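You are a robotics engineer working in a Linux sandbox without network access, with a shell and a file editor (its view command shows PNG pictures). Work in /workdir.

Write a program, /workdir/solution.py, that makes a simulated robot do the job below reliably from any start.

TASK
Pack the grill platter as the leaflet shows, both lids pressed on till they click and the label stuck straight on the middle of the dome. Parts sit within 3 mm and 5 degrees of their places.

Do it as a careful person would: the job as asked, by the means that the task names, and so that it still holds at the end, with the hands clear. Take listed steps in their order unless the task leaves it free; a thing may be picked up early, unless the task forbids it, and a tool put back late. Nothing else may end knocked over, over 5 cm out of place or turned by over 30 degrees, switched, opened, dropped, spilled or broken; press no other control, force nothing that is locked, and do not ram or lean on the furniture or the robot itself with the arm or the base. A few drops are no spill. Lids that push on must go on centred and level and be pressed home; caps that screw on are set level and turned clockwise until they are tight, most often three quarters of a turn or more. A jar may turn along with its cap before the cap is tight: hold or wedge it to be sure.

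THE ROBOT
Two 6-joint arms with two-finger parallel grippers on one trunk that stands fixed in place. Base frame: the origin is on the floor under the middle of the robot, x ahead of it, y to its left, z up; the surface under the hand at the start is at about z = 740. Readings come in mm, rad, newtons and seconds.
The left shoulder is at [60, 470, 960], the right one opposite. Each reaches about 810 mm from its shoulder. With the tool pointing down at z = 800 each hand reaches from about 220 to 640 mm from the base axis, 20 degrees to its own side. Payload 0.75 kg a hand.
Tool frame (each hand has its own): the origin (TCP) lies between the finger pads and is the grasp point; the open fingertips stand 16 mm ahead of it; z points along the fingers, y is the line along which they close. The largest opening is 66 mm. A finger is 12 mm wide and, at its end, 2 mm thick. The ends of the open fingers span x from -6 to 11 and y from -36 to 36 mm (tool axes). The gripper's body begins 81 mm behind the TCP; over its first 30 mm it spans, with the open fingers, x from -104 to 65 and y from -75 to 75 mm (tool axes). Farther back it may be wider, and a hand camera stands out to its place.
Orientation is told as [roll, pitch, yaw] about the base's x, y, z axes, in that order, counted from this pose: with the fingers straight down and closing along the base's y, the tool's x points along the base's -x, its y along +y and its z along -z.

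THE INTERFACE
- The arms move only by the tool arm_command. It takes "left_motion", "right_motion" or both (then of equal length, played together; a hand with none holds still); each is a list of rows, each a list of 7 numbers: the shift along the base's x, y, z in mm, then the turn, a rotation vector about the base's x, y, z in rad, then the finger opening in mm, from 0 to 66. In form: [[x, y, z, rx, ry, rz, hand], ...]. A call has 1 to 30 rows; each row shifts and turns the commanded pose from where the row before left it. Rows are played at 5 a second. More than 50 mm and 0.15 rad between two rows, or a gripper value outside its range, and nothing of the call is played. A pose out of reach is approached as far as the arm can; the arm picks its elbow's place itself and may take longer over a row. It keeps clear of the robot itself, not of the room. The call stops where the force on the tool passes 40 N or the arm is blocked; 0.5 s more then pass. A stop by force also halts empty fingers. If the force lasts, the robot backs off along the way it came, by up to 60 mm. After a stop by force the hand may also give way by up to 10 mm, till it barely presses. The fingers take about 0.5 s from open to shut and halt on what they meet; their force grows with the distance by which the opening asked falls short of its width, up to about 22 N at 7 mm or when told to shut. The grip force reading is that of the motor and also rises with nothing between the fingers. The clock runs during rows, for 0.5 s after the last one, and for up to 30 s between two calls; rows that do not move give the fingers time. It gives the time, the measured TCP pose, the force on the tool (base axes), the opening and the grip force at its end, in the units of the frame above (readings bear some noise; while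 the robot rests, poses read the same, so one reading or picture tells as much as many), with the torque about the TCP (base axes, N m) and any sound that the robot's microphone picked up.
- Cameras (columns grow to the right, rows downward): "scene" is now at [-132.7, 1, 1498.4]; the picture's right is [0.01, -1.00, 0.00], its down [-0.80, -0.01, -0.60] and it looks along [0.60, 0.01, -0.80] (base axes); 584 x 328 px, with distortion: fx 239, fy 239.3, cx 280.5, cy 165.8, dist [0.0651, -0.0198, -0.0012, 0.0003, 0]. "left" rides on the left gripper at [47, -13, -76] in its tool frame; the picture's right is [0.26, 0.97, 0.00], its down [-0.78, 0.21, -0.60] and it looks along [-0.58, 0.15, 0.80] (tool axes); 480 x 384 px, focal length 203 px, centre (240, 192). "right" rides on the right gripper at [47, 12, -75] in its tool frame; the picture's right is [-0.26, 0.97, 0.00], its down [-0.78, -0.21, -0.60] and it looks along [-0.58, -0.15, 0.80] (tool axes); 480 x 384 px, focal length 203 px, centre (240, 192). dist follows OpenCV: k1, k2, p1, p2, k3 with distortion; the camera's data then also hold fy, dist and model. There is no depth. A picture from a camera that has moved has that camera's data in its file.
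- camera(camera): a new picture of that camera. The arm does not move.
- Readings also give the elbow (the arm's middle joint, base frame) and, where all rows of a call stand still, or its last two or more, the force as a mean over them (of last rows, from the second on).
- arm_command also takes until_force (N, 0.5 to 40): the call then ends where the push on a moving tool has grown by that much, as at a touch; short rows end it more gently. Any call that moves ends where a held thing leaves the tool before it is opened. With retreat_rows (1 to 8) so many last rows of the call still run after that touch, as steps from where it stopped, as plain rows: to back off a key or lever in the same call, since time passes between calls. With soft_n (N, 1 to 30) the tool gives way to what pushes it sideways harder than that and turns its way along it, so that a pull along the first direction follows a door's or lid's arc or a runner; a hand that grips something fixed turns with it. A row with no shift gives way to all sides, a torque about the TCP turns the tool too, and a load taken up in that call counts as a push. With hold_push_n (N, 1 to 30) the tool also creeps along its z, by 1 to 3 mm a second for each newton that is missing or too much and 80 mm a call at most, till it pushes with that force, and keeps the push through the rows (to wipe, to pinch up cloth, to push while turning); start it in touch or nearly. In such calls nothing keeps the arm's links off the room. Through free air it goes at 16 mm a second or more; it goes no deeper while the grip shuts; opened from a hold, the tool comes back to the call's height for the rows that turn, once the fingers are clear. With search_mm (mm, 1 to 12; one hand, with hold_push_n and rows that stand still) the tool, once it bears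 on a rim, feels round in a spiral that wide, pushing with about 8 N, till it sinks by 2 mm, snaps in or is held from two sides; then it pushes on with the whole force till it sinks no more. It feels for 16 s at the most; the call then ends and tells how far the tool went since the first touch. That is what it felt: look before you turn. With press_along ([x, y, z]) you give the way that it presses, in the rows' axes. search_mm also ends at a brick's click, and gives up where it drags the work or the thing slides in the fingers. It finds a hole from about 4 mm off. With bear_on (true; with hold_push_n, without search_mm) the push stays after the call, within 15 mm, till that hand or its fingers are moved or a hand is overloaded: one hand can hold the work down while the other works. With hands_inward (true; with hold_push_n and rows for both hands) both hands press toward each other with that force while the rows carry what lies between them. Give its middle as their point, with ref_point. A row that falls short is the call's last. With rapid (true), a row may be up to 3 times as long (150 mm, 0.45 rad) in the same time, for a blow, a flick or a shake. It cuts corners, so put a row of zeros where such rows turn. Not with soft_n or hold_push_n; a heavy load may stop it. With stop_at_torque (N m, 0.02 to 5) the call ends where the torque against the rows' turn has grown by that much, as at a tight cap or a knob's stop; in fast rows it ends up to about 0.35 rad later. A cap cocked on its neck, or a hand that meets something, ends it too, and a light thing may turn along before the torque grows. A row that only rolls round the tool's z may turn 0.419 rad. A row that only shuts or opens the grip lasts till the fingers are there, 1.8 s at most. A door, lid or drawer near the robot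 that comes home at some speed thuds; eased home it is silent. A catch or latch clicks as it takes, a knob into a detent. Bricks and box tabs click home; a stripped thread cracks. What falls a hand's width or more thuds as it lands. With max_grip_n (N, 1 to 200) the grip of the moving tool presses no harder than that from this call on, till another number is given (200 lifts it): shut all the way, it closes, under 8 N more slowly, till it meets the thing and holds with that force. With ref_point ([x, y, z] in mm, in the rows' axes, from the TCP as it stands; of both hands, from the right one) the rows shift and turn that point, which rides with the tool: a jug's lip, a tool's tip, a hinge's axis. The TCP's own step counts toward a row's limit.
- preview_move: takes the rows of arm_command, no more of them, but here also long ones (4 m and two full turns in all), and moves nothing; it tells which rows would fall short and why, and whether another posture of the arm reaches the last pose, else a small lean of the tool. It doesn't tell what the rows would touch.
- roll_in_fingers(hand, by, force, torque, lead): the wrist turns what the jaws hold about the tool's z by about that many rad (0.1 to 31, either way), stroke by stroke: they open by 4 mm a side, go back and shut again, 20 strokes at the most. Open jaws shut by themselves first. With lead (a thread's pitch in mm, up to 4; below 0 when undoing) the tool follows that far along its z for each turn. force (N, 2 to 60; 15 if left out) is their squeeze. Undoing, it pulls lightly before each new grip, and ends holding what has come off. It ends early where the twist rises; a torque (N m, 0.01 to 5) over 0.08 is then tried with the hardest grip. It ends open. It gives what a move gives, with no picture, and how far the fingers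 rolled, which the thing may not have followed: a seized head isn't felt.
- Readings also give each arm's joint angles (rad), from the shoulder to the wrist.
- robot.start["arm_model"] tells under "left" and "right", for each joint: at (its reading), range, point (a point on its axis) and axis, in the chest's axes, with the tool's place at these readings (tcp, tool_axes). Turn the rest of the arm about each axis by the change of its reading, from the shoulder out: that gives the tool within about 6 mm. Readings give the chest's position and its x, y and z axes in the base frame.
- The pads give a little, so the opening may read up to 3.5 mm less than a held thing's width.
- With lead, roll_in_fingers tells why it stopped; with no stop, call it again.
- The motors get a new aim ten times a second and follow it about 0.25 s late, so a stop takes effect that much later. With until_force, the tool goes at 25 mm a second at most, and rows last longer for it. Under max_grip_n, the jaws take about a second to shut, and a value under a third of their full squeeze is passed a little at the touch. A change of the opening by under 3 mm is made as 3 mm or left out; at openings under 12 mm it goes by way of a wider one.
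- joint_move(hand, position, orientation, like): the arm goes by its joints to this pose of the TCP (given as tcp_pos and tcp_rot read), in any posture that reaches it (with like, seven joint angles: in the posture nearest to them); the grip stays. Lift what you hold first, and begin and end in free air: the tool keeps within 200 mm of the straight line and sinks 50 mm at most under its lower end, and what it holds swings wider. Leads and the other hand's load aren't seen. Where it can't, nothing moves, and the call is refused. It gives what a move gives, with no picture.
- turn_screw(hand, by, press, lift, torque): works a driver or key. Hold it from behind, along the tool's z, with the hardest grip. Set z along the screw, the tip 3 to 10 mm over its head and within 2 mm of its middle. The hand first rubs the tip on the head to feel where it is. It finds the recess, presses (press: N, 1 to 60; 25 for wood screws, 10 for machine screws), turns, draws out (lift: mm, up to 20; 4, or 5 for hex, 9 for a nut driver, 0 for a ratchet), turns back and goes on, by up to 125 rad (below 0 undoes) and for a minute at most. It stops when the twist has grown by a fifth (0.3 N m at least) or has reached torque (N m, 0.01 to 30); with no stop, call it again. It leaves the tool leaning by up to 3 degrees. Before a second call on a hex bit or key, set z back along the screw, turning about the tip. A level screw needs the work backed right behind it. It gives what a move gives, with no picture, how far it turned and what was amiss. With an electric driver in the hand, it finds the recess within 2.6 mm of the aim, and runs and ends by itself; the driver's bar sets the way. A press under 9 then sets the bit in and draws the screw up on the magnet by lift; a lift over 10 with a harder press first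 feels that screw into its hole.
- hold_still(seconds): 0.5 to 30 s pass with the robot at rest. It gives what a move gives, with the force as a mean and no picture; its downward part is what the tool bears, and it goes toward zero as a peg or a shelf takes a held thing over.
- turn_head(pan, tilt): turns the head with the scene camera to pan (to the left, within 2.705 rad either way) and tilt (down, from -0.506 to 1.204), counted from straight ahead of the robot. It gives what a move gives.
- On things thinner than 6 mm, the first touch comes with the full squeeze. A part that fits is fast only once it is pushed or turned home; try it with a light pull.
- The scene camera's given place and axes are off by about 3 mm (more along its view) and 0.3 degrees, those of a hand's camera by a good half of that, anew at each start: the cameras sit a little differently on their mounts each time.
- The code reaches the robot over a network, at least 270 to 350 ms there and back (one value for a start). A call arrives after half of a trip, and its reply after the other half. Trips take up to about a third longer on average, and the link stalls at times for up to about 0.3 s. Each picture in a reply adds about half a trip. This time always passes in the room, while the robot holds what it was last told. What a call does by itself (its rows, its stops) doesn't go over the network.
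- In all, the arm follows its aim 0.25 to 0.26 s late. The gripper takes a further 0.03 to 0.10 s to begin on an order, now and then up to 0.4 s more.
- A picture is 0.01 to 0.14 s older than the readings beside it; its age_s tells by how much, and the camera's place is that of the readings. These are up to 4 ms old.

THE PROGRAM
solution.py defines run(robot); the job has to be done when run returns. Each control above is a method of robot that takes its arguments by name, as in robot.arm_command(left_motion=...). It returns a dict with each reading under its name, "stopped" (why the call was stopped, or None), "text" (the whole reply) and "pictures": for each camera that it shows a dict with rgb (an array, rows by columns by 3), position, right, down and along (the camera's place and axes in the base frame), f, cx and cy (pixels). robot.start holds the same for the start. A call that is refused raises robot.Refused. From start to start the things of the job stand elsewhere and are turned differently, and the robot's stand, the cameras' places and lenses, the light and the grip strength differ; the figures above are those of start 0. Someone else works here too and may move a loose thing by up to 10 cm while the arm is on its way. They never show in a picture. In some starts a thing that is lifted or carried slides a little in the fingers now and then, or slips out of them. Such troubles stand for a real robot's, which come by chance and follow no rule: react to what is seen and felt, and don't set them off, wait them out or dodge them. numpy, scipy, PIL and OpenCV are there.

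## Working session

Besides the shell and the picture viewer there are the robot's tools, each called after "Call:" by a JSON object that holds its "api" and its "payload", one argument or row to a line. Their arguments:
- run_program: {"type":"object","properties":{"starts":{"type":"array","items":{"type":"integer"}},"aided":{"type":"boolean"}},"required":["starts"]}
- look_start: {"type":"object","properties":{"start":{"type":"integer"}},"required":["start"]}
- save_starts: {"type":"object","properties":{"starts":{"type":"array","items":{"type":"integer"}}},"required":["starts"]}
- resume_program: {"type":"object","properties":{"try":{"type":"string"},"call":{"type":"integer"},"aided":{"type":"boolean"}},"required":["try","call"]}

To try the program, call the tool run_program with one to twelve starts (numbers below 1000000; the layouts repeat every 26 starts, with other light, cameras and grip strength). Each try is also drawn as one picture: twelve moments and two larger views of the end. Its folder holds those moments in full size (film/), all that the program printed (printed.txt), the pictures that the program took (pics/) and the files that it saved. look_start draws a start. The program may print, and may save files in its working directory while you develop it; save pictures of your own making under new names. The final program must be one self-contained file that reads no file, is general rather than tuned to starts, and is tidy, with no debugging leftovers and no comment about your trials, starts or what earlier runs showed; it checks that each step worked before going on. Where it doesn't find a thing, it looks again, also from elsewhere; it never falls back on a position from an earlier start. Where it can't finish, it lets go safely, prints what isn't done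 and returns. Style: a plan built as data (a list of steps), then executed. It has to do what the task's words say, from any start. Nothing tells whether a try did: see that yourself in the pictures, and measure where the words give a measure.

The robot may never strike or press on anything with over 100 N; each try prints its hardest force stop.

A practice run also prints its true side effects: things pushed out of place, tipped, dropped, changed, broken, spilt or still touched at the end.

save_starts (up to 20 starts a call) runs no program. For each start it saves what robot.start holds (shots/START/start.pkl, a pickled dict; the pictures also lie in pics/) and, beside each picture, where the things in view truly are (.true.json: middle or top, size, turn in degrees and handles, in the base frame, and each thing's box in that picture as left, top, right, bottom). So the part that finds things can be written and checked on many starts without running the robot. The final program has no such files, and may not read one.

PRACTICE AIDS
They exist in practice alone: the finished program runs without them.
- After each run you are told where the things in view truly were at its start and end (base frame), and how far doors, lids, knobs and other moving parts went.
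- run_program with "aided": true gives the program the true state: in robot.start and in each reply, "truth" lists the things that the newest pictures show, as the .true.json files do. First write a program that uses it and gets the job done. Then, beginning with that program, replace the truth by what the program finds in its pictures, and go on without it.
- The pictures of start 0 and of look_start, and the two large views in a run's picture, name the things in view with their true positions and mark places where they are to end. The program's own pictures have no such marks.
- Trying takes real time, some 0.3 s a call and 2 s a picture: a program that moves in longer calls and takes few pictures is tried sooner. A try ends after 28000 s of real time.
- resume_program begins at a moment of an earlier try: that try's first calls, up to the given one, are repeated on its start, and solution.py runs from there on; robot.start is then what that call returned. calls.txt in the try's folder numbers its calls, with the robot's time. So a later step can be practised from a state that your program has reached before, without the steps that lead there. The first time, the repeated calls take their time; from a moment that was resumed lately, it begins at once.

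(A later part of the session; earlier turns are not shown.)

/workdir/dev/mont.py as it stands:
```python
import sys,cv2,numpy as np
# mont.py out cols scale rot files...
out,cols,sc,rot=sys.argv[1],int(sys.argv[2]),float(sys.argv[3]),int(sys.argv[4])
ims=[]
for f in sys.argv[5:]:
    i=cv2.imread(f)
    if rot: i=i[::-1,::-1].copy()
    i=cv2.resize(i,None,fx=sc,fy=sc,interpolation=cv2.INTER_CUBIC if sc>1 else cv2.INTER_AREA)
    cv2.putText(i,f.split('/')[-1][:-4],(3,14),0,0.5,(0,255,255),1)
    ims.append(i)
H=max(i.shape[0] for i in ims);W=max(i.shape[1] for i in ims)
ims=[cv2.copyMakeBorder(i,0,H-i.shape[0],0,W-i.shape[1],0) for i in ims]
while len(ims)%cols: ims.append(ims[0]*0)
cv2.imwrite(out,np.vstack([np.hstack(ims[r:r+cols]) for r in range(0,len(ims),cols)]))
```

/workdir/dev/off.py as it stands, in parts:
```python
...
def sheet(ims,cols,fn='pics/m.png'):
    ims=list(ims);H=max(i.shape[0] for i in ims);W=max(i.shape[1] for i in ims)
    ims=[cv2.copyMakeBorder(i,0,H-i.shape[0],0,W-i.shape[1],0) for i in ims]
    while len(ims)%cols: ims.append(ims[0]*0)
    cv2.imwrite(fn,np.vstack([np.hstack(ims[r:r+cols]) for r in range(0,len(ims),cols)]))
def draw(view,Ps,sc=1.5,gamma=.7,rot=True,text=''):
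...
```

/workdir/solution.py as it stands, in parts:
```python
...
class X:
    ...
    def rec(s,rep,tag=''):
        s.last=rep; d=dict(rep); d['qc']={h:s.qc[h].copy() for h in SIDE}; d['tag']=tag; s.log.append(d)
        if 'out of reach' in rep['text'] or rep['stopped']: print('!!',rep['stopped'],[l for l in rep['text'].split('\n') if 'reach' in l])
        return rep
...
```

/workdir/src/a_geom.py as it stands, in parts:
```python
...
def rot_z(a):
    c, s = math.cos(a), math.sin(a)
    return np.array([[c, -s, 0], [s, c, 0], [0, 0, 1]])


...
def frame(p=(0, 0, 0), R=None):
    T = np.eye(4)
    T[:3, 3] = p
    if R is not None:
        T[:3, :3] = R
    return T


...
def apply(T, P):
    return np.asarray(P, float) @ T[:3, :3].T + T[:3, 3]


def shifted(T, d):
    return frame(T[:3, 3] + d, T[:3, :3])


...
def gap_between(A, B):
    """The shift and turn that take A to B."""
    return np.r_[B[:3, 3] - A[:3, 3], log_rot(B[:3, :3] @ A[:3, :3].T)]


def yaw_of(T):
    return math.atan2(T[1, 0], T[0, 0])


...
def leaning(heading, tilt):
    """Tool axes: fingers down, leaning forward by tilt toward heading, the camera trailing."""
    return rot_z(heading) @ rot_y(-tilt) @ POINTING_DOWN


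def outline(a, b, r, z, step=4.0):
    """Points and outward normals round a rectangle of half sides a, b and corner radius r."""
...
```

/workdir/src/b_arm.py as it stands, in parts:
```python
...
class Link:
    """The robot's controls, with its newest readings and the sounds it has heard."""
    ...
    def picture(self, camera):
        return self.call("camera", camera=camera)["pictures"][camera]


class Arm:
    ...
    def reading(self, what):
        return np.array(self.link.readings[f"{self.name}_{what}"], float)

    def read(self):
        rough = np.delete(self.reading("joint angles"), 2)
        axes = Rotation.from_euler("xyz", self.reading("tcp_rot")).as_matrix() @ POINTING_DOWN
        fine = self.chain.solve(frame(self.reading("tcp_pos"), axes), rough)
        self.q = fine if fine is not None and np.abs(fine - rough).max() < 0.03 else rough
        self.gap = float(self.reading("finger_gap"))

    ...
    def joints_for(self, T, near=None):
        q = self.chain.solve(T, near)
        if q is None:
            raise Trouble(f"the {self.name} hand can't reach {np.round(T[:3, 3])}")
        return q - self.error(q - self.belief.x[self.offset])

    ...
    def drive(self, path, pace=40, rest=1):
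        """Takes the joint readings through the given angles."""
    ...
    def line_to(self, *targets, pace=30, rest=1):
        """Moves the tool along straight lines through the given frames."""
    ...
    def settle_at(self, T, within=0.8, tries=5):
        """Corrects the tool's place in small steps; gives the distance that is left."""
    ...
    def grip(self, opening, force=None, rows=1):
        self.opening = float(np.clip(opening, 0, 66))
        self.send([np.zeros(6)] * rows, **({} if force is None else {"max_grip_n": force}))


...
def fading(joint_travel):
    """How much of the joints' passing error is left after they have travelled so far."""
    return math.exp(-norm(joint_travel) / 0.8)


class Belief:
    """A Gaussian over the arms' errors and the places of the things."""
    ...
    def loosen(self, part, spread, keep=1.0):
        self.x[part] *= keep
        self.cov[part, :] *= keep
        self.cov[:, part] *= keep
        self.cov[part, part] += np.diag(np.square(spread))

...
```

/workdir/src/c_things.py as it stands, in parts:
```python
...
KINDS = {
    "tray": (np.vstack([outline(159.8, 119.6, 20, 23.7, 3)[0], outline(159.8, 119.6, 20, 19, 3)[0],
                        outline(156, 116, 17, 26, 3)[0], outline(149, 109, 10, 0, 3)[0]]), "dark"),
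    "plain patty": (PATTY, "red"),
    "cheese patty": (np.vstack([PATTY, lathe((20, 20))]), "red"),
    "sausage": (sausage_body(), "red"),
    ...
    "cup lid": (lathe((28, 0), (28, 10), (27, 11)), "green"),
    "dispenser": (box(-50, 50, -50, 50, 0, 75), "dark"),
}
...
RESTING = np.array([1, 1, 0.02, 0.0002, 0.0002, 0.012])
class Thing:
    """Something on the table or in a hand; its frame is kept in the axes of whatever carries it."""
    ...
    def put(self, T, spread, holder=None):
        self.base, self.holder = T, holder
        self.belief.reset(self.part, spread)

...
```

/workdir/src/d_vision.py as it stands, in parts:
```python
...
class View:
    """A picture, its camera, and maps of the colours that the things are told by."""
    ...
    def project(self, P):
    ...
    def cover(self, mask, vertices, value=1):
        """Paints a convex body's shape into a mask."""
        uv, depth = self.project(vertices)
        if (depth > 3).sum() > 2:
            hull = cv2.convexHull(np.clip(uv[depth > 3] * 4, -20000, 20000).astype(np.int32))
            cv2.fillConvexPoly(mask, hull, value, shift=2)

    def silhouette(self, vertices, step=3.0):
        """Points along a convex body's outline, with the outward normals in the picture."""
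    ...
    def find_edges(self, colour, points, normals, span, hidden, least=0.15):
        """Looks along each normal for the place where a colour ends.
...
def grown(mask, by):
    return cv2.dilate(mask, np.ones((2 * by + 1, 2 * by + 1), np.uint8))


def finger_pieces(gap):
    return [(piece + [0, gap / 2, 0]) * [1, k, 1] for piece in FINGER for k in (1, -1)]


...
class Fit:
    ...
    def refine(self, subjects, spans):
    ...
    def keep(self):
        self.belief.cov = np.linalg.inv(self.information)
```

View /workdir/pics/m.png

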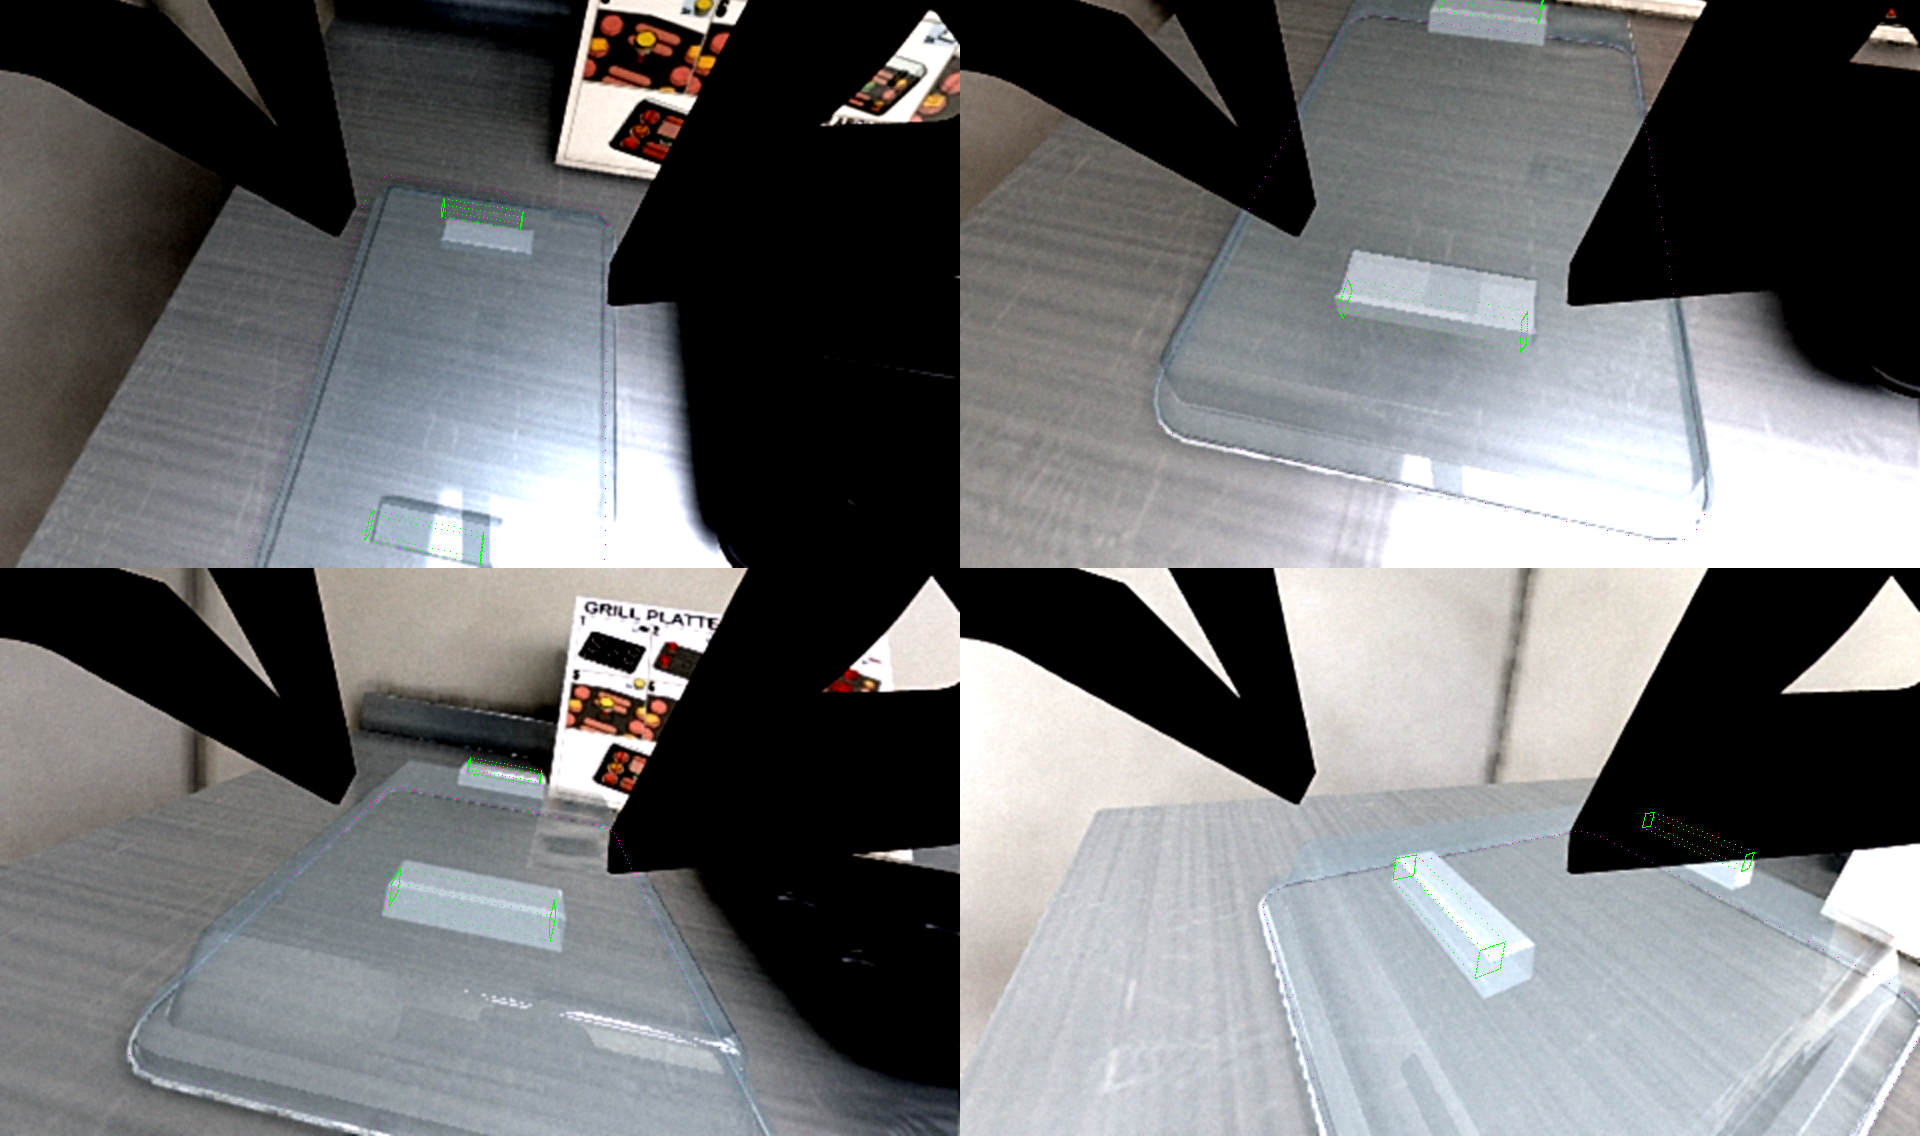

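```bash
cd /workdir && cat > dev/t6.py <<'EOF'
exec(open('dev/off.py').read())
from scipy.optimize import least_squares
views,TL,TD=pickle.load(open('dev/views006.pkl','rb'))
V={k:View(v[2],v[3]) for k,v in enumerate(views)}
for k in V: V[k].hidden=views[k][4]
def wire(B):
    return np.vstack([B[i]+(B[j]-B[i])*np.linspace(0,1,20)[:,None] for i in range(8) for j in range(i) if bin(i^j).count('1')==1])
p=np.r_[95,115,35,44.,np.zeros(12)]
def rib(p,u,k,j): return apply(TD,np.c_[k*(p[0]+u[:,0]*(p[1]-p[0])),(2*u[:,1]-1)*p[2],p[3]+u[:,2]*(62-p[3])])+p[4+3*j:7+3*j]
U=box(0,1,0,1,0,1)
for span in (6,4,3,3):
    obs=[]
    for j,kk in enumerate((15,16,17,18)):
        v=V[kk]
        for k in (1,-1):
            P,n=v.silhouette(rib(p,U,k,j),2); px,o,s=v.find_edges('light',P,n,span,v.hidden,0.04)
            loc=apply(inv(TD),P[s]-p[4+3*j:7+3*j]); u=np.c_[(k*loc[:,0]-p[0])/(p[1]-p[0]),(loc[:,1]/p[2]+1)/2,(loc[:,2]-p[3])/(62-p[3])]
            obs.append((v,u,k,j,n[s],px[s]))
    def res(p): return np.concatenate([((px-v.project(rib(p,u,k,j))[0])*n).sum(1) for v,u,k,j,n,px in obs]+[p[4:]/2])
    p=least_squares(res,p,loss='cauchy').x; print(p,np.median(np.abs(res(p))),len(res(p)))
ims=[]
for j,k in enumerate((15,16,17,18)):
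    v=V[k]; v.rgb=np.clip((v.rgb-110)*2.2,0,255)
    ol=np.vstack([apply(TD,outline(a,b,r,z,6)[0])+p[4+3*j:7+3*j] for a,b,r,z in((165,125,22,0),(163,123,20,9),(152,112,15,44))])
    ims.append(draw(v,[(np.vstack([wire(rib(p,U,s,j)) for s in(1,-1)]),(0,255,0)),(ol,(0,0,255))],sc=2,gamma=1)[200:])
sheet(ims,2)
EOF
python3 dev/t6.py
```

```text
[ 90.0 111.1  38.0  44.7  -4.4  -8.7  -1.8  -0.5  -0.3  -2.7  -1.3  -1.4  -2.3  -2.5  -0.9  -1.2] 0.2550840145783224 583
[ 90.3 111.5  38.4  44.8  -6.8  -7.4 -13.1  -0.1   0.0  -3.2  -0.6  -1.4  -2.6  -1.8  -0.4  -1.7] 0.26456236702603786 630
[ 90.3 111.5  38.3  44.8  -6.8  -7.5 -13.1  -0.0  -0.0  -3.3  -0.6  -1.4  -2.6  -1.7  -0.4  -1.8] 0.28081185616304893 630
[ 90.3 111.5  38.3  44.8  -6.8  -7.4 -13.3  -0.0  -0.0  -3.3  -0.6  -1.4  -2.6  -1.7  -0.4  -1.8] 0.28637638707180435 632
```

View /workdir/pics/m.png

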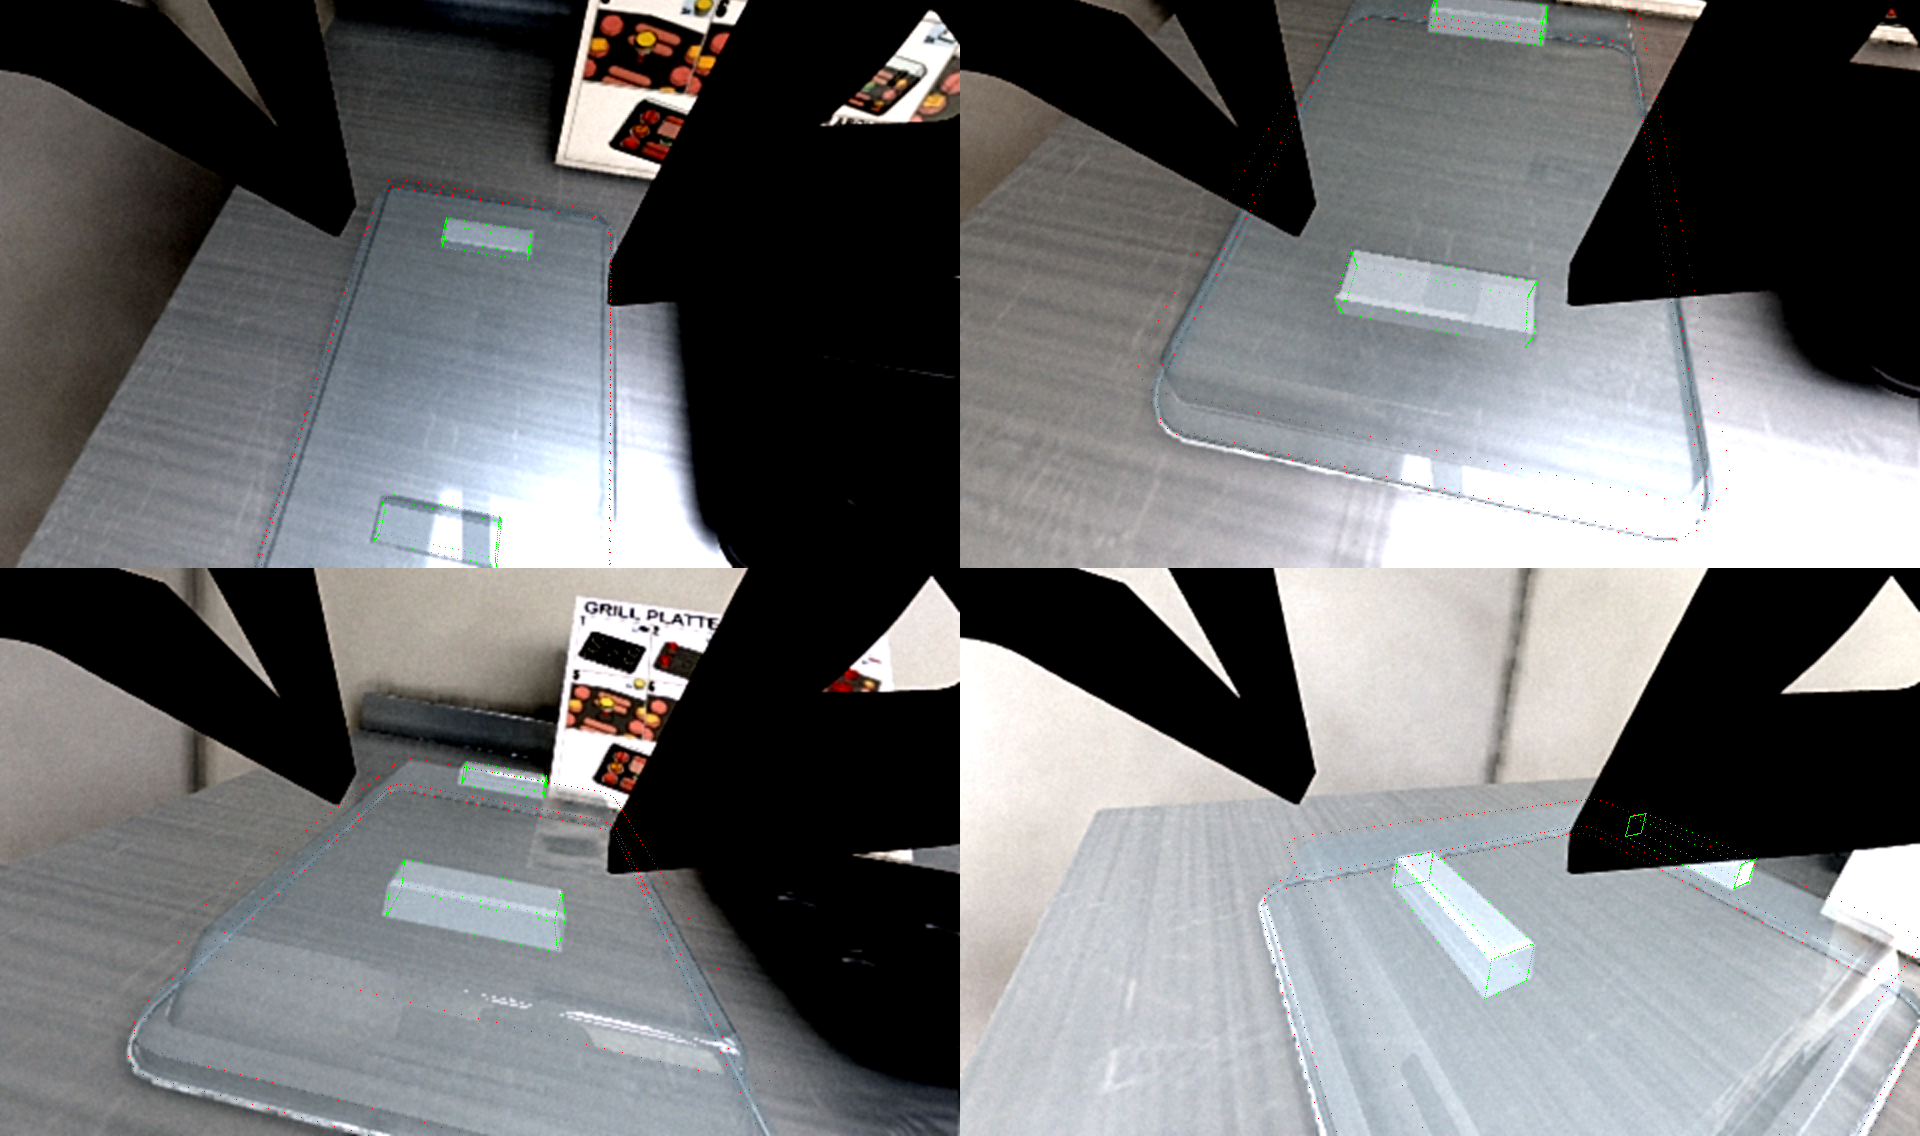

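```bash
cd /workdir
cat > dev/build.sh <<'EOF'
#!/bin/bash
# build.sh            final program
# build.sh dev [exp]  with the recorder (and an experiment's run)
cd /workdir
cat src/[a-z]_*.py > solution.py
if [ -n "$1" ]; then [ -n "$2" ] && cat $2 >> solution.py; cat dev/rec.py >> solution.py; fi
python3 -m py_compile solution.py && wc -l solution.py
EOF
chmod +x dev/build.sh
cat > dev/rec.py <<'EOF'


import pickle, traceback
np.set_printoptions(precision=1,suppress=True,linewidth=190,formatter={'float':lambda v:'%5.1f'%v})
KN={'platter tray':'tray','cheese-topped patty':'cheese patty','beef sausage':'sausage','clear dome lid':'dome','platter label':'label'}
def tpose(t): return frame([t['centre'][0],t['centre'][1],t['foot_top_z'][0]],rot_z(math.radians(t['yaw'])))
class Rec:
    def __init__(s,robot):
        s._r=robot; s.start=robot.start; s.Refused=robot.Refused; s.log=[('start',{},s.slim(robot.start))]; s.truth=robot.start.get('truth')
    def slim(s,rep):
        d=dict(rep); d['pictures']={k:{a:b for a,b in p.items() if a!='rgb'} for k,p in rep.get('pictures',{}).items()}; return d
    def __getattr__(s,name):
        def f(**kw):
            try: rep=getattr(s._r,name)(**kw)
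            except s.Refused as e:
                s.log.append((name,kw,{'refused':str(e)})); raise
            s.log.append((name,kw,s.slim(rep))); s.truth=rep.get('truth') or s.truth
            return rep
        return f
_run=run
def run(robot):
    r=Rec(robot)
    try: _run(r)
    except Exception: traceback.print_exc(file=__import__('sys').stdout)
    finally: pickle.dump(r.log,open('log.pkl','wb'))
EOF
python3 - <<'EOF'
import re
p='/workdir/src/c_things.py'; s=open(p).read()
s=s.replace('''    "dispenser": (box(-50, 50, -50, 50, 0, 75), "dark"),''','''    "dispenser": (box(-58.8, 58.8, -54.2, 54.2, 0, 71.7), "dark"),''')
open(p,'w').write(s)
EOF
cat > dev/w0.py <<'EOF'


class W:
    def __init__(s,robot):
        s.robot=robot; s.link=Link(robot); s.belief=B=Belief(); s.left,s.right=Arm(s.link,'left',B),Arm(s.link,'right',B); s.things=[]; s.T={}
        for t in robot.start['truth']:
            k=KN.get(t['name'],t['name']); s.T[k]=tpose(t)
            if k in KINDS: th=Thing(k,B); th.put(tpose(t),RESTING*.4); s.things.append(th)
        th=Thing('dispenser',B); th.put(s.T['label']@frame([0,52.8,-75]),RESTING*.5); s.things.append(th)
        for a in (s.left,s.right):
            v=View(robot.start['pictures'][a.name],a.camera); f=Fit(a,v,[]); f.refine([None],(14,9,5,3,2)); f.keep()
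            s.look(a,(30,20,12,7,4,2.5,2),robot.start['pictures'][a.name])
    def get(s,k): return [t for t in s.things if t.kind==k]
    def look(s,a,spans=(12,7,4,2.5,2),pic=None):
        pic=pic or s.link.picture(a.name); a.read()
        k=fading(a.q-a.seen_at); s.belief.loosen(a.wobble,WOBBLE*math.sqrt(1-k*k)+1e-5,k); a.seen_at=a.q
        v=View(pic,a.camera)
        for p in finger_pieces(a.gap): v.cover(v.hidden,apply(a.pose,p))
        v.hidden=grown(v.hidden,3); before=a.pose
        f=Fit(a,v,s.things); f.refine(s.things,spans); f.keep(); g=gap_between(before,a.pose)
        print(len(s.robot.log)-1,'look',a.name,g[:3],np.degrees(g[3:]),sum(f.support[t][0] for t in s.things),sum(f.support[t][1] for t in s.things))
    def go(s,a,*Ts,settle=False):
        path=[];q=a.q
        for T in Ts:
            q1=a.joints_for(T); n=int(np.abs(q1-q).max()/0.1)+1; path+=[q+(q1-q)*k/n for k in range(1,n+1)]; q=q1
        a.drive(path); s.rep(a,Ts[-1],'go')
        if settle: s.settle(a,Ts[-1])
    def line(s,a,T,pace=30,settle=False):
        a.line_to(T,pace=pace); s.rep(a,T,'line')
        if settle: s.settle(a,T)
    def settle(s,a,T):
        n=len(s.robot.log); a.settle_at(T); s.rep(a,T,'settle%d'%(len(s.robot.log)-n))
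    def rep(s,a,T,tag):
        g=gap_between(a.pose,T); print(len(s.robot.log)-1,tag,a.name,g[:3],np.degrees(g[3:]),'F',a.reading('contact_force'),'gap %.1f'%a.gap)
    def tr(s,*names):
        for t in s.robot.truth:
            if any(n in t['name'] for n in names): print('   truth',t['name'],t['centre'],t['size'],t['yaw'],t['tilt'],t['foot_top_z'])
def aimed(eye,target,roll=0):
    """tool frame whose camera is at about eye and looks about at target"""
    d=np.array(target,float)-eye; h=math.atan2(d[1],d[0]); dip=math.atan2(-d[2],math.hypot(d[0],d[1]))
    R=leaning(h,math.pi/2-dip-0.35); return frame(np.array(eye)-R@[47,0,-76],R)
EOF
cat > dev/exp1.py <<'EOF'
def run(robot):
    w=W(robot); L,R=w.left,w.right; TL=w.T['label']; h=yaw_of(TL)+math.pi/2
    w.go(L,frame([380,200,950],leaning(-0.6,0.3))); w.look(L)
    w.go(R,frame(apply(TL,[0,-90,90]),leaning(0.5,0.3))); w.look(R)
    def side(pitch,k=1): return leaning(h,math.pi/2-pitch)@rot_z(k*math.pi/2)
    Rg=side(math.radians(25),1)
    if Rg[2,1]<0: Rg=side(math.radians(25),-1)
    tip=apply(TL,[0,-35+14,0]); G=frame(tip-Rg@[3,0,16],Rg)
    R.grip(24)
    w.go(R,shifted(G,-70*Rg[:,2]+[0,0,20])); w.look(R)
    w.go(L,aimed(apply(TL,[-260,-30,40]),apply(TL,[0,-60,0]))); w.look(L)
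    back=TL[:3,1]*-30
    w.line(R,shifted(G,back),settle=True); w.look(R); w.link.picture('left')
    w.line(R,G,pace=8,settle=True); w.link.picture('right'); w.link.picture('left'); w.tr('label')
    R.grip(0,rows=3); w.rep(R,G,'shut'); w.link.picture('right'); w.link.picture('left'); w.tr('label')
    for d in ([0,-10,2],[0,-25,5],[0,-50,10],[0,-70,30]):
        w.line(R,shifted(G,TL[:3,:3]@d),pace=8); w.link.picture('right'); w.link.picture('left'); w.tr('label')
    print(w.link.readings['text'])
    for p in (0,45,70):
        w.line(R,frame(G[:3,3]+TL[:3,:3]@[0,-70,50],side(math.radians(p),1) if side(0,1)[2,1]>0 else side(math.radians(p),-1))); w.link.picture('right'); w.link.picture('left'); w.tr('label')
    w.link.picture('scene')
EOF
cat dev/w0.py dev/exp1.py > /tmp/e.py && dev/build.sh dev /tmp/e.py
```

```text
795 solution.py
```

Call:
{"api": "run_program", "payload": {
  "starts": [0],
  "aided": true
}}

```text
start 0: the program ran to its end; ended at 66 s after 45 calls; force stops 0; side effects: none; picture: runs/009_start0/film.png
truly, at the start (base frame, mm): platter tray middle [523.0, 217.0, 753.0], turned -88.0 degrees; plain patty middle [299.0, -54.0, 757.0], turned -88.0 degrees; cheese-topped patty middle [389.0, -51.0, 758.0], turned -88.0 degrees; plain patty middle [302.0, -139.0, 757.0], turned -88.0 degrees; cheese-topped patty middle [392.0, -136.0, 758.0], turned -88.0 degrees; plain patty middle [305.0, -224.0, 757.0], turned -88.0 degrees; cheese-topped patty middle [394.0, -221.0, 758.0], turned -88.0 degrees; beef sausage middle [282.0, 247.0, 759.0], turned -94.0 degrees; beef sausage middle [273.0, 107.0, 759.0], turned -94.0 degrees; beef sausage middle [331.0, 244.0, 759.0], turned -94.0 degrees; beef sausage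 middle [323.0, 104.0, 759.0], turned -94.0 degrees; butter cup middle [517.0, -30.0, 756.0], turned -73.0 degrees; platter label middle [540.0, -171.0, 815.0], turned -73.0 degrees; cup lid middle [606.0, -3.0, 745.0], turned -76.0 degrees; clear dome lid middle [491.0, 563.0, 771.0], turned 1.0 degrees; sausage board middle [302.0, 176.0, 744.0], turned -94.0 degrees
truly, at the end (base frame, mm): platter tray middle [523.0, 217.0, 753.0], turned -88.0 degrees; plain patty middle [296.0, -54.0, 757.0], turned -88.0 degrees; cheese-topped patty middle [386.0, -51.0, 758.0], turned -88.0 degrees; plain patty middle [299.0, -139.0, 757.0], turned -88.0 degrees; cheese-topped patty middle [389.0, -136.0, 758.0], turned -88.0 degrees; plain patty middle [302.0, -224.0, 757.0], turned -88.0 degrees; cheese-topped patty middle [392.0, -221.0, 758.0], turned -88.0 degrees; beef sausage middle [282.0, 247.0, 759.0], turned -94.0 degrees; beef sausage middle [273.0, 107.0, 759.0], turned -94.0 degrees; beef sausage middle [331.0, 244.0, 759.0], turned -94.0 degrees; beef sausage middle [323.0, 104.0, 759.0], turned -94.0 degrees; butter cup middle [517.0, -30.0, 756.0], turned -73.0 degrees; platter label middle [454.0, -201.0, 823.0], turned -68.0 degrees; cup lid middle [606.0, -3.0, 745.0], turned -76.0 degrees; clear dome lid middle [491.0, 563.0, 771.0], turned 1.0 degrees; label feeder middle [496.0, -183.0, 782.0], turned -68.0 degrees
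th platter label [495.0, -187.0, 820.0] [85.0, 70.0, 0.0] -68.0 0 [815.0, 826.0]
   truth label feeder [540.0, -169.0, 777.0] [120.0, 118.0, 75.0] -68.0 0 [740.0, 815.0]
39 line right [  6.4   5.8  21.8] [  2.0  -2.7  -0.2] F [  8.7   4.6 -20.3] gap 0.4
   truth platter label [468.0, -195.0, 823.0] [85.0, 70.0, 0.0] -68.0 1 [816.0, 829.0]
   truth label feeder [511.0, -177.0, 778.0] [120.0, 118.0, 75.0] -68.0 1 [740.0, 817.0]
t: 58.4
left_tcp_pos: [447.2, -21.3, 855.7]
left_tcp_rot: [-0.104, -1.059, -1.272]
left_contact_force: [0.2, 0.6, 0.7]
left_moment: [-0.02, -0.02, -0.03]
left_finger_gap: 66.0
left_gripper_force: 0.1
left_joint angles: [0.731, 0.737, 0.0, 1.517, 1.677, 0.569, -2.002]
left_elbow: [243.0, 306.0, 1141.9]
right_tcp_pos: [450.4, -214.3, 840.0]
right_tcp_rot: [1.143, 0.009, -1.323]
right_contact_force: [8.7, 4.6, -20.3]
right_moment: [-0.24, -0.06, -0.08]
right_finger_gap: 0.4
right_gripper_force: 22.2
right_joint angles: [0.775, 0.466, 0.0, 2.292, -2.475, 0.824, -1.819]
right_elbow: [194.0, -337.9, 1200.8]
right joints allow a turn about the tool's z of: [4.887, -1.222]
chest position: [0.5, -0.1, 959.9]
chest axes: [[1.0, 0.0, -0.0003], [0.0, 1.0, 0.0001], [0.0003, -0.0001, 1.0]]
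head pan, tilt: [0.014, 0.922]
42 line right [  2.7   1.7  13.5] [  2.0  -1.8  -0.3] F [  0.4  -3.4  -6.0] gap 4.5
   truth platter label [473.0, -191.0, 847.0] [85.0, 70.0, 0.0] -68.0 17 [833.0, 861.0]
   truth label feeder [505.0, -178.0, 793.0] [120.0, 118.0, 75.0] -68.0 17 [740.0, 846.0]
Traceback (most recent call last):
  File "solution.py", line 793, in run
    try: _run(r)
         ~~~~^^^
  File "solution.py", line 769, in run
    w.line(R,frame(G[:3,3]+TL[:3,:3]@[0,-70,50],side(math.radians(p),1) if side(0,1)[2,1]>0 else side(math.radians(p),-1))); w.link.picture('right'); w.link.picture('left'); w.tr('label')
    ~~~~~~^^^^^^^^^^^^^^^^^^^^^^^^^^^^^^^^^^^^^^^^^^^^^^^^^^^^^^^^^^^^^^^^^^^^^^^^^^^^^^^^^^^^^^^^^^^^^^^^^^^^^^^^^^^^^^^^^
  File "solution.py", line 737, in line
    a.line_to(T,pace=pace); s.rep(a,T,'line')
    ~~~~~~~~~^^^^^^^^^^^^^
  File "solution.py", line 322, in line_to
    self.drive(path, pace * 1.5 if pace < 30 else 45, rest)
    ~~~~~~~~~~^^^^^^^^^^^^^^^^^^^^^^^^^^^^^^^^^^^^^^^^^^^^^
  File "solution.py", line 306, in drive
    raise Trouble(f"the {self.name} arm was stopped: {stop}")
<run_path>.Trouble: the right arm was stopped: stopped in row 10 (right hand): the held thing left the tool; the commanded pose is now the measured one
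```

```bash
cd /workdir && grep -v "^left_\|^right_\|^chest" runs/009_start0/printed.txt | head -60; ls runs/009_start0/pics/*.png | tr '\n' ' '; python3 dev/mont.py pics/m.png 4 1 1 $(ls runs/009_start0/pics/*_left.png | tail -9) $(ls runs/009_start0/pics/*_right.png | tail -10 | head -7)
```

```text
0 look left [  0.9   0.7   0.3] [ -0.5   0.4  -4.0] 728 818
0 look right [ -1.9   9.8   1.0] [  1.8  -2.4   2.5] 508 513
1 go left [ -0.7   1.4   1.2] [ -0.3  -0.0  -0.0] F [  4.6  -4.0   0.8] gap 66.0
2 look left [ -1.6  -0.9  -0.6] [ -0.3  -0.2  -0.2] 1161 1244
3 go right [ -0.8   1.2   2.8] [  0.4  -0.0   0.4] F [  0.7   0.8   2.1] gap 66.0
4 look right [ -1.4  -3.4  -1.3] [ -0.3   0.1   0.2] 228 231
7 go right [  0.2  -0.7   0.7] [  0.6  -0.3  -0.2] F [  0.8   0.9   1.4] gap 24.1
8 look right [ -1.5  -1.5  -1.3] [ -0.1   0.2  -0.2] 157 161
9 go left [  1.4  -1.4   0.9] [ -0.2   0.7   0.0] F [ -2.3   2.7   1.5] gap 66.0
10 look left [ -1.7  -2.3   0.8] [ -0.5   0.5  -0.2] 320 358
11 line right [  0.8   1.8  -1.5] [  0.1  -0.1  -0.2] F [ -3.2  -2.1   3.0] gap 24.1
16 settle5 right [  0.4   0.0  -0.2] [ -0.0   0.3  -0.0] F [  2.0   1.3   3.1] gap 24.1
17 look right [ -0.5  -0.9  -1.0] [ -0.4   0.1   0.0] 132 134
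19 line right [  0.7   2.8   1.8] [  0.4  -0.1   0.1] F [ -5.0  -3.5   2.0] gap 24.1
24 settle5 right [  1.4  -1.6   0.6] [  0.2  -0.1  -0.2] F [ -3.9  -3.6   1.4] gap 24.1
   truth platter label [540.0, -171.0, 815.0] [85.0, 70.0, 0.0] -73.0 0 [815.0, 816.0]
   truth label feeder [586.0, -157.0, 777.0] [120.0, 118.0, 75.0] -73.0 0 [740.0, 815.0]
27 shut right [ -0.5  -2.5  -3.2] [ -0.3   0.3   0.2] F [-12.3  -8.6  10.3] gap 0.3
   truth platter label [540.0, -171.0, 820.0] [85.0, 70.0, 0.0] -73.0 0 [815.0, 825.0]
   truth label feeder [586.0, -157.0, 777.0] [120.0, 118.0, 75.0] -73.0 0 [740.0, 815.0]
30 line right [ -2.5  -1.0  -1.4] [ -0.1   0.6  -0.2] F [ 13.9   7.7  -6.2] gap 0.3
   truth platter label [533.0, -175.0, 820.0] [85.0, 70.0, 0.0] -72.0 0 [815.0, 825.0]
   truth label feeder [579.0, -160.0, 777.0] [120.0, 118.0, 75.0] -72.0 0 [740.0, 815.0]
33 line right [ -2.4   1.3   0.8] [  0.4  -0.1   0.0] F [ 12.8   6.1  -8.2] gap 0.3
   truth platter label [519.0, -180.0, 820.0] [85.0, 70.0, 0.0] -71.0 0 [815.0, 825.0]
   truth label feeder [564.0, -164.0, 777.0] [120.0, 118.0, 75.0] -71.0 0 [740.0, 815.0]
36 line right [ -2.1   3.1   5.0] [  0.8  -0.2   0.1] F [ 11.6   4.1 -10.2] gap 0.3
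   truth platter label [495.0, -187.0, 820.0] [85.0, 70.0, 0.0] -68.0 0 [815.0, 826.0]
   truth label feeder [540.0, -169.0, 777.0] [120.0, 118.0, 75.0] -68.0 0 [740.0, 815.0]
39 line right [  6.4   5.8  21.8] [  2.0  -2.7  -0.2] F [  8.7   4.6 -20.3] gap 0.4
   truth platter label [468.0, -195.0, 823.0] [85.0, 70.0, 0.0] -68.0 1 [816.0, 829.0]
   truth label feeder [511.0, -177.0, 778.0] [120.0, 118.0, 75.0] -68.0 1 [740.0, 817.0]
t: 58.4
right joints allow a turn about the tool's z of: [4.887, -1.222]
head pan, tilt: [0.014, 0.922]
42 line right [  2.7   1.7  13.5] [  2.0  -1.8  -0.3] F [  0.4  -3.4  -6.0] gap 4.5
   truth platter label [473.0, -191.0, 847.0] [85.0, 70.0, 0.0] -68.0 17 [833.0, 861.0]
   truth label feeder [505.0, -178.0, 793.0] [120.0, 118.0, 75.0] -68.0 17 [740.0, 846.0]
Traceback (most recent call last):
  File "solution.py", line 793, in run
    try: _run(r)
         ~~~~^^^
  File "solution.py", line 769, in run
    w.line(R,frame(G[:3,3]+TL[:3,:3]@[0,-70,50],side(math.radians(p),1) if side(0,1)[2,1]>0 else side(math.radians(p),-1))); w.link.picture('right'); w.link.picture('left'); w.tr('label')
    ~~~~~~^^^^^^^^^^^^^^^^^^^^^^^^^^^^^^^^^^^^^^^^^^^^^^^^^^^^^^^^^^^^^^^^^^^^^^^^^^^^^^^^^^^^^^^^^^^^^^^^^^^^^^^^^^^^^^^^^
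  File "solution.py", line 737, in line
    a.line_to(T,pace=pace); s.rep(a,T,'line')
    ~~~~~~~~~^^^^^^^^^^^^^
  File "solution.py", line 322, in line_to
    self.drive(path, pace * 1.5 if pace < 30 else 45, rest)
    ~~~~~~~~~~^^^^^^^^^^^^^^^^^^^^^^^^^^^^^^^^^^^^^^^^^^^^^
  File "solution.py", line 306, in drive
    raise Trouble(f"the {self.name} arm was stopped: {stop}")
<run_path>.Trouble: the right arm was stopped: stopped in row 10 (right hand): the held thing left the tool; the commanded pose is now the measured one
runs/009_start0/pics/000_left.png runs/009_start0/pics/000_right.png runs/009_start0/pics/000_scene.png runs/009_start0/pics/002_left.png runs/009_start0/pics/005_right.png runs/009_start0/pics/010_right.png runs/009_start0/pics/014_left.png runs/009_start0/pics/022_right.png runs/009_start0/pics/023_left.png runs/009_start0/pics/032_right.png runs/009_start0/pics/033_left.png runs/009_start0/pics/035_right.png runs/009_start0/pics/036_left.png runs/009_start0/pics/039_right.png runs/009_start0/pics/040_left.png runs/009_start0/pics/042_right.png runs/009_start0/pics/043_left.png runs/009_start0/pics/046_right.png runs/009_start0/pics/047_left.png runs/009_start0/pics/049_right.png runs/009_start0/pics/050_left.png runs/009_start0/pics/053_right.png runs/009_start0/pics/054_left.png 
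```

View /workdir/pics/m.png

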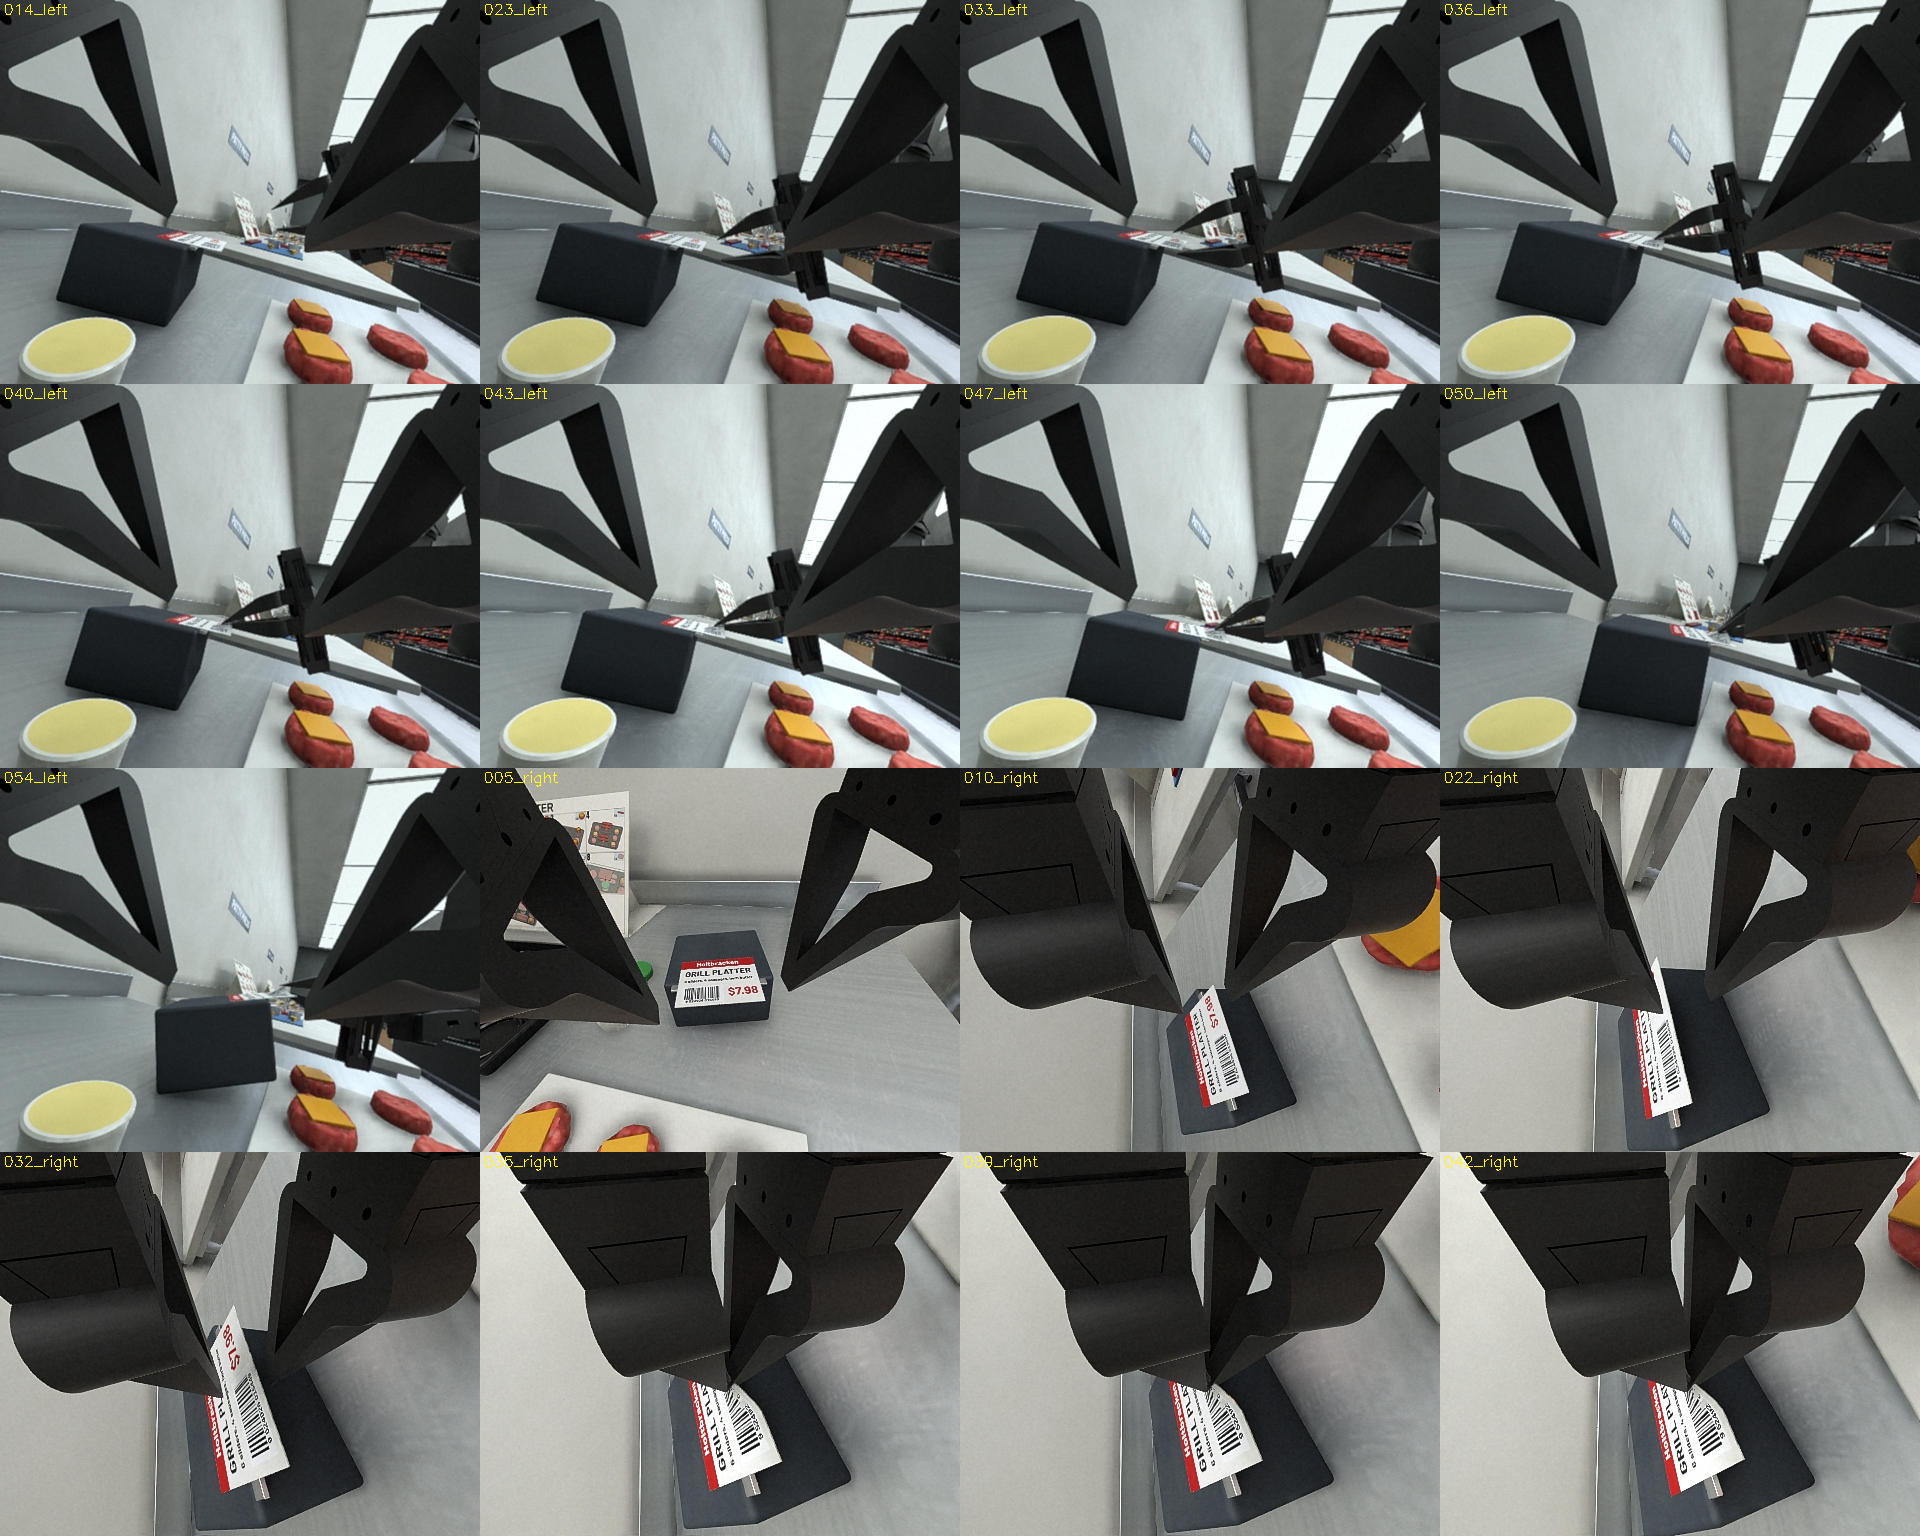

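```bash
cd /workdir && python3 - <<'EOF'
import cv2,numpy as np
P='runs/009_start0/pics/'
def c(n,x,y,w,s):
    i=cv2.imread(P+n+'.png')[::-1,::-1]; i=(255*(i/255.)**.7).astype(np.uint8); i=cv2.resize(i[y:y+w,x:x+w],(s,s),interpolation=cv2.INTER_CUBIC); cv2.putText(i,n,(3,14),0,.5,(0,255,255)); return i
r1=np.hstack([c(n+'_right',160,180,190,450) for n in('035','046','049','053')])
r2=np.hstack([c(n+'_left',150,170,170,450) for n in('036','047','050','054')])
cv2.imwrite('pics/m.png',np.vstack([r1,r2]))
EOF
```

```text
(no output)
```

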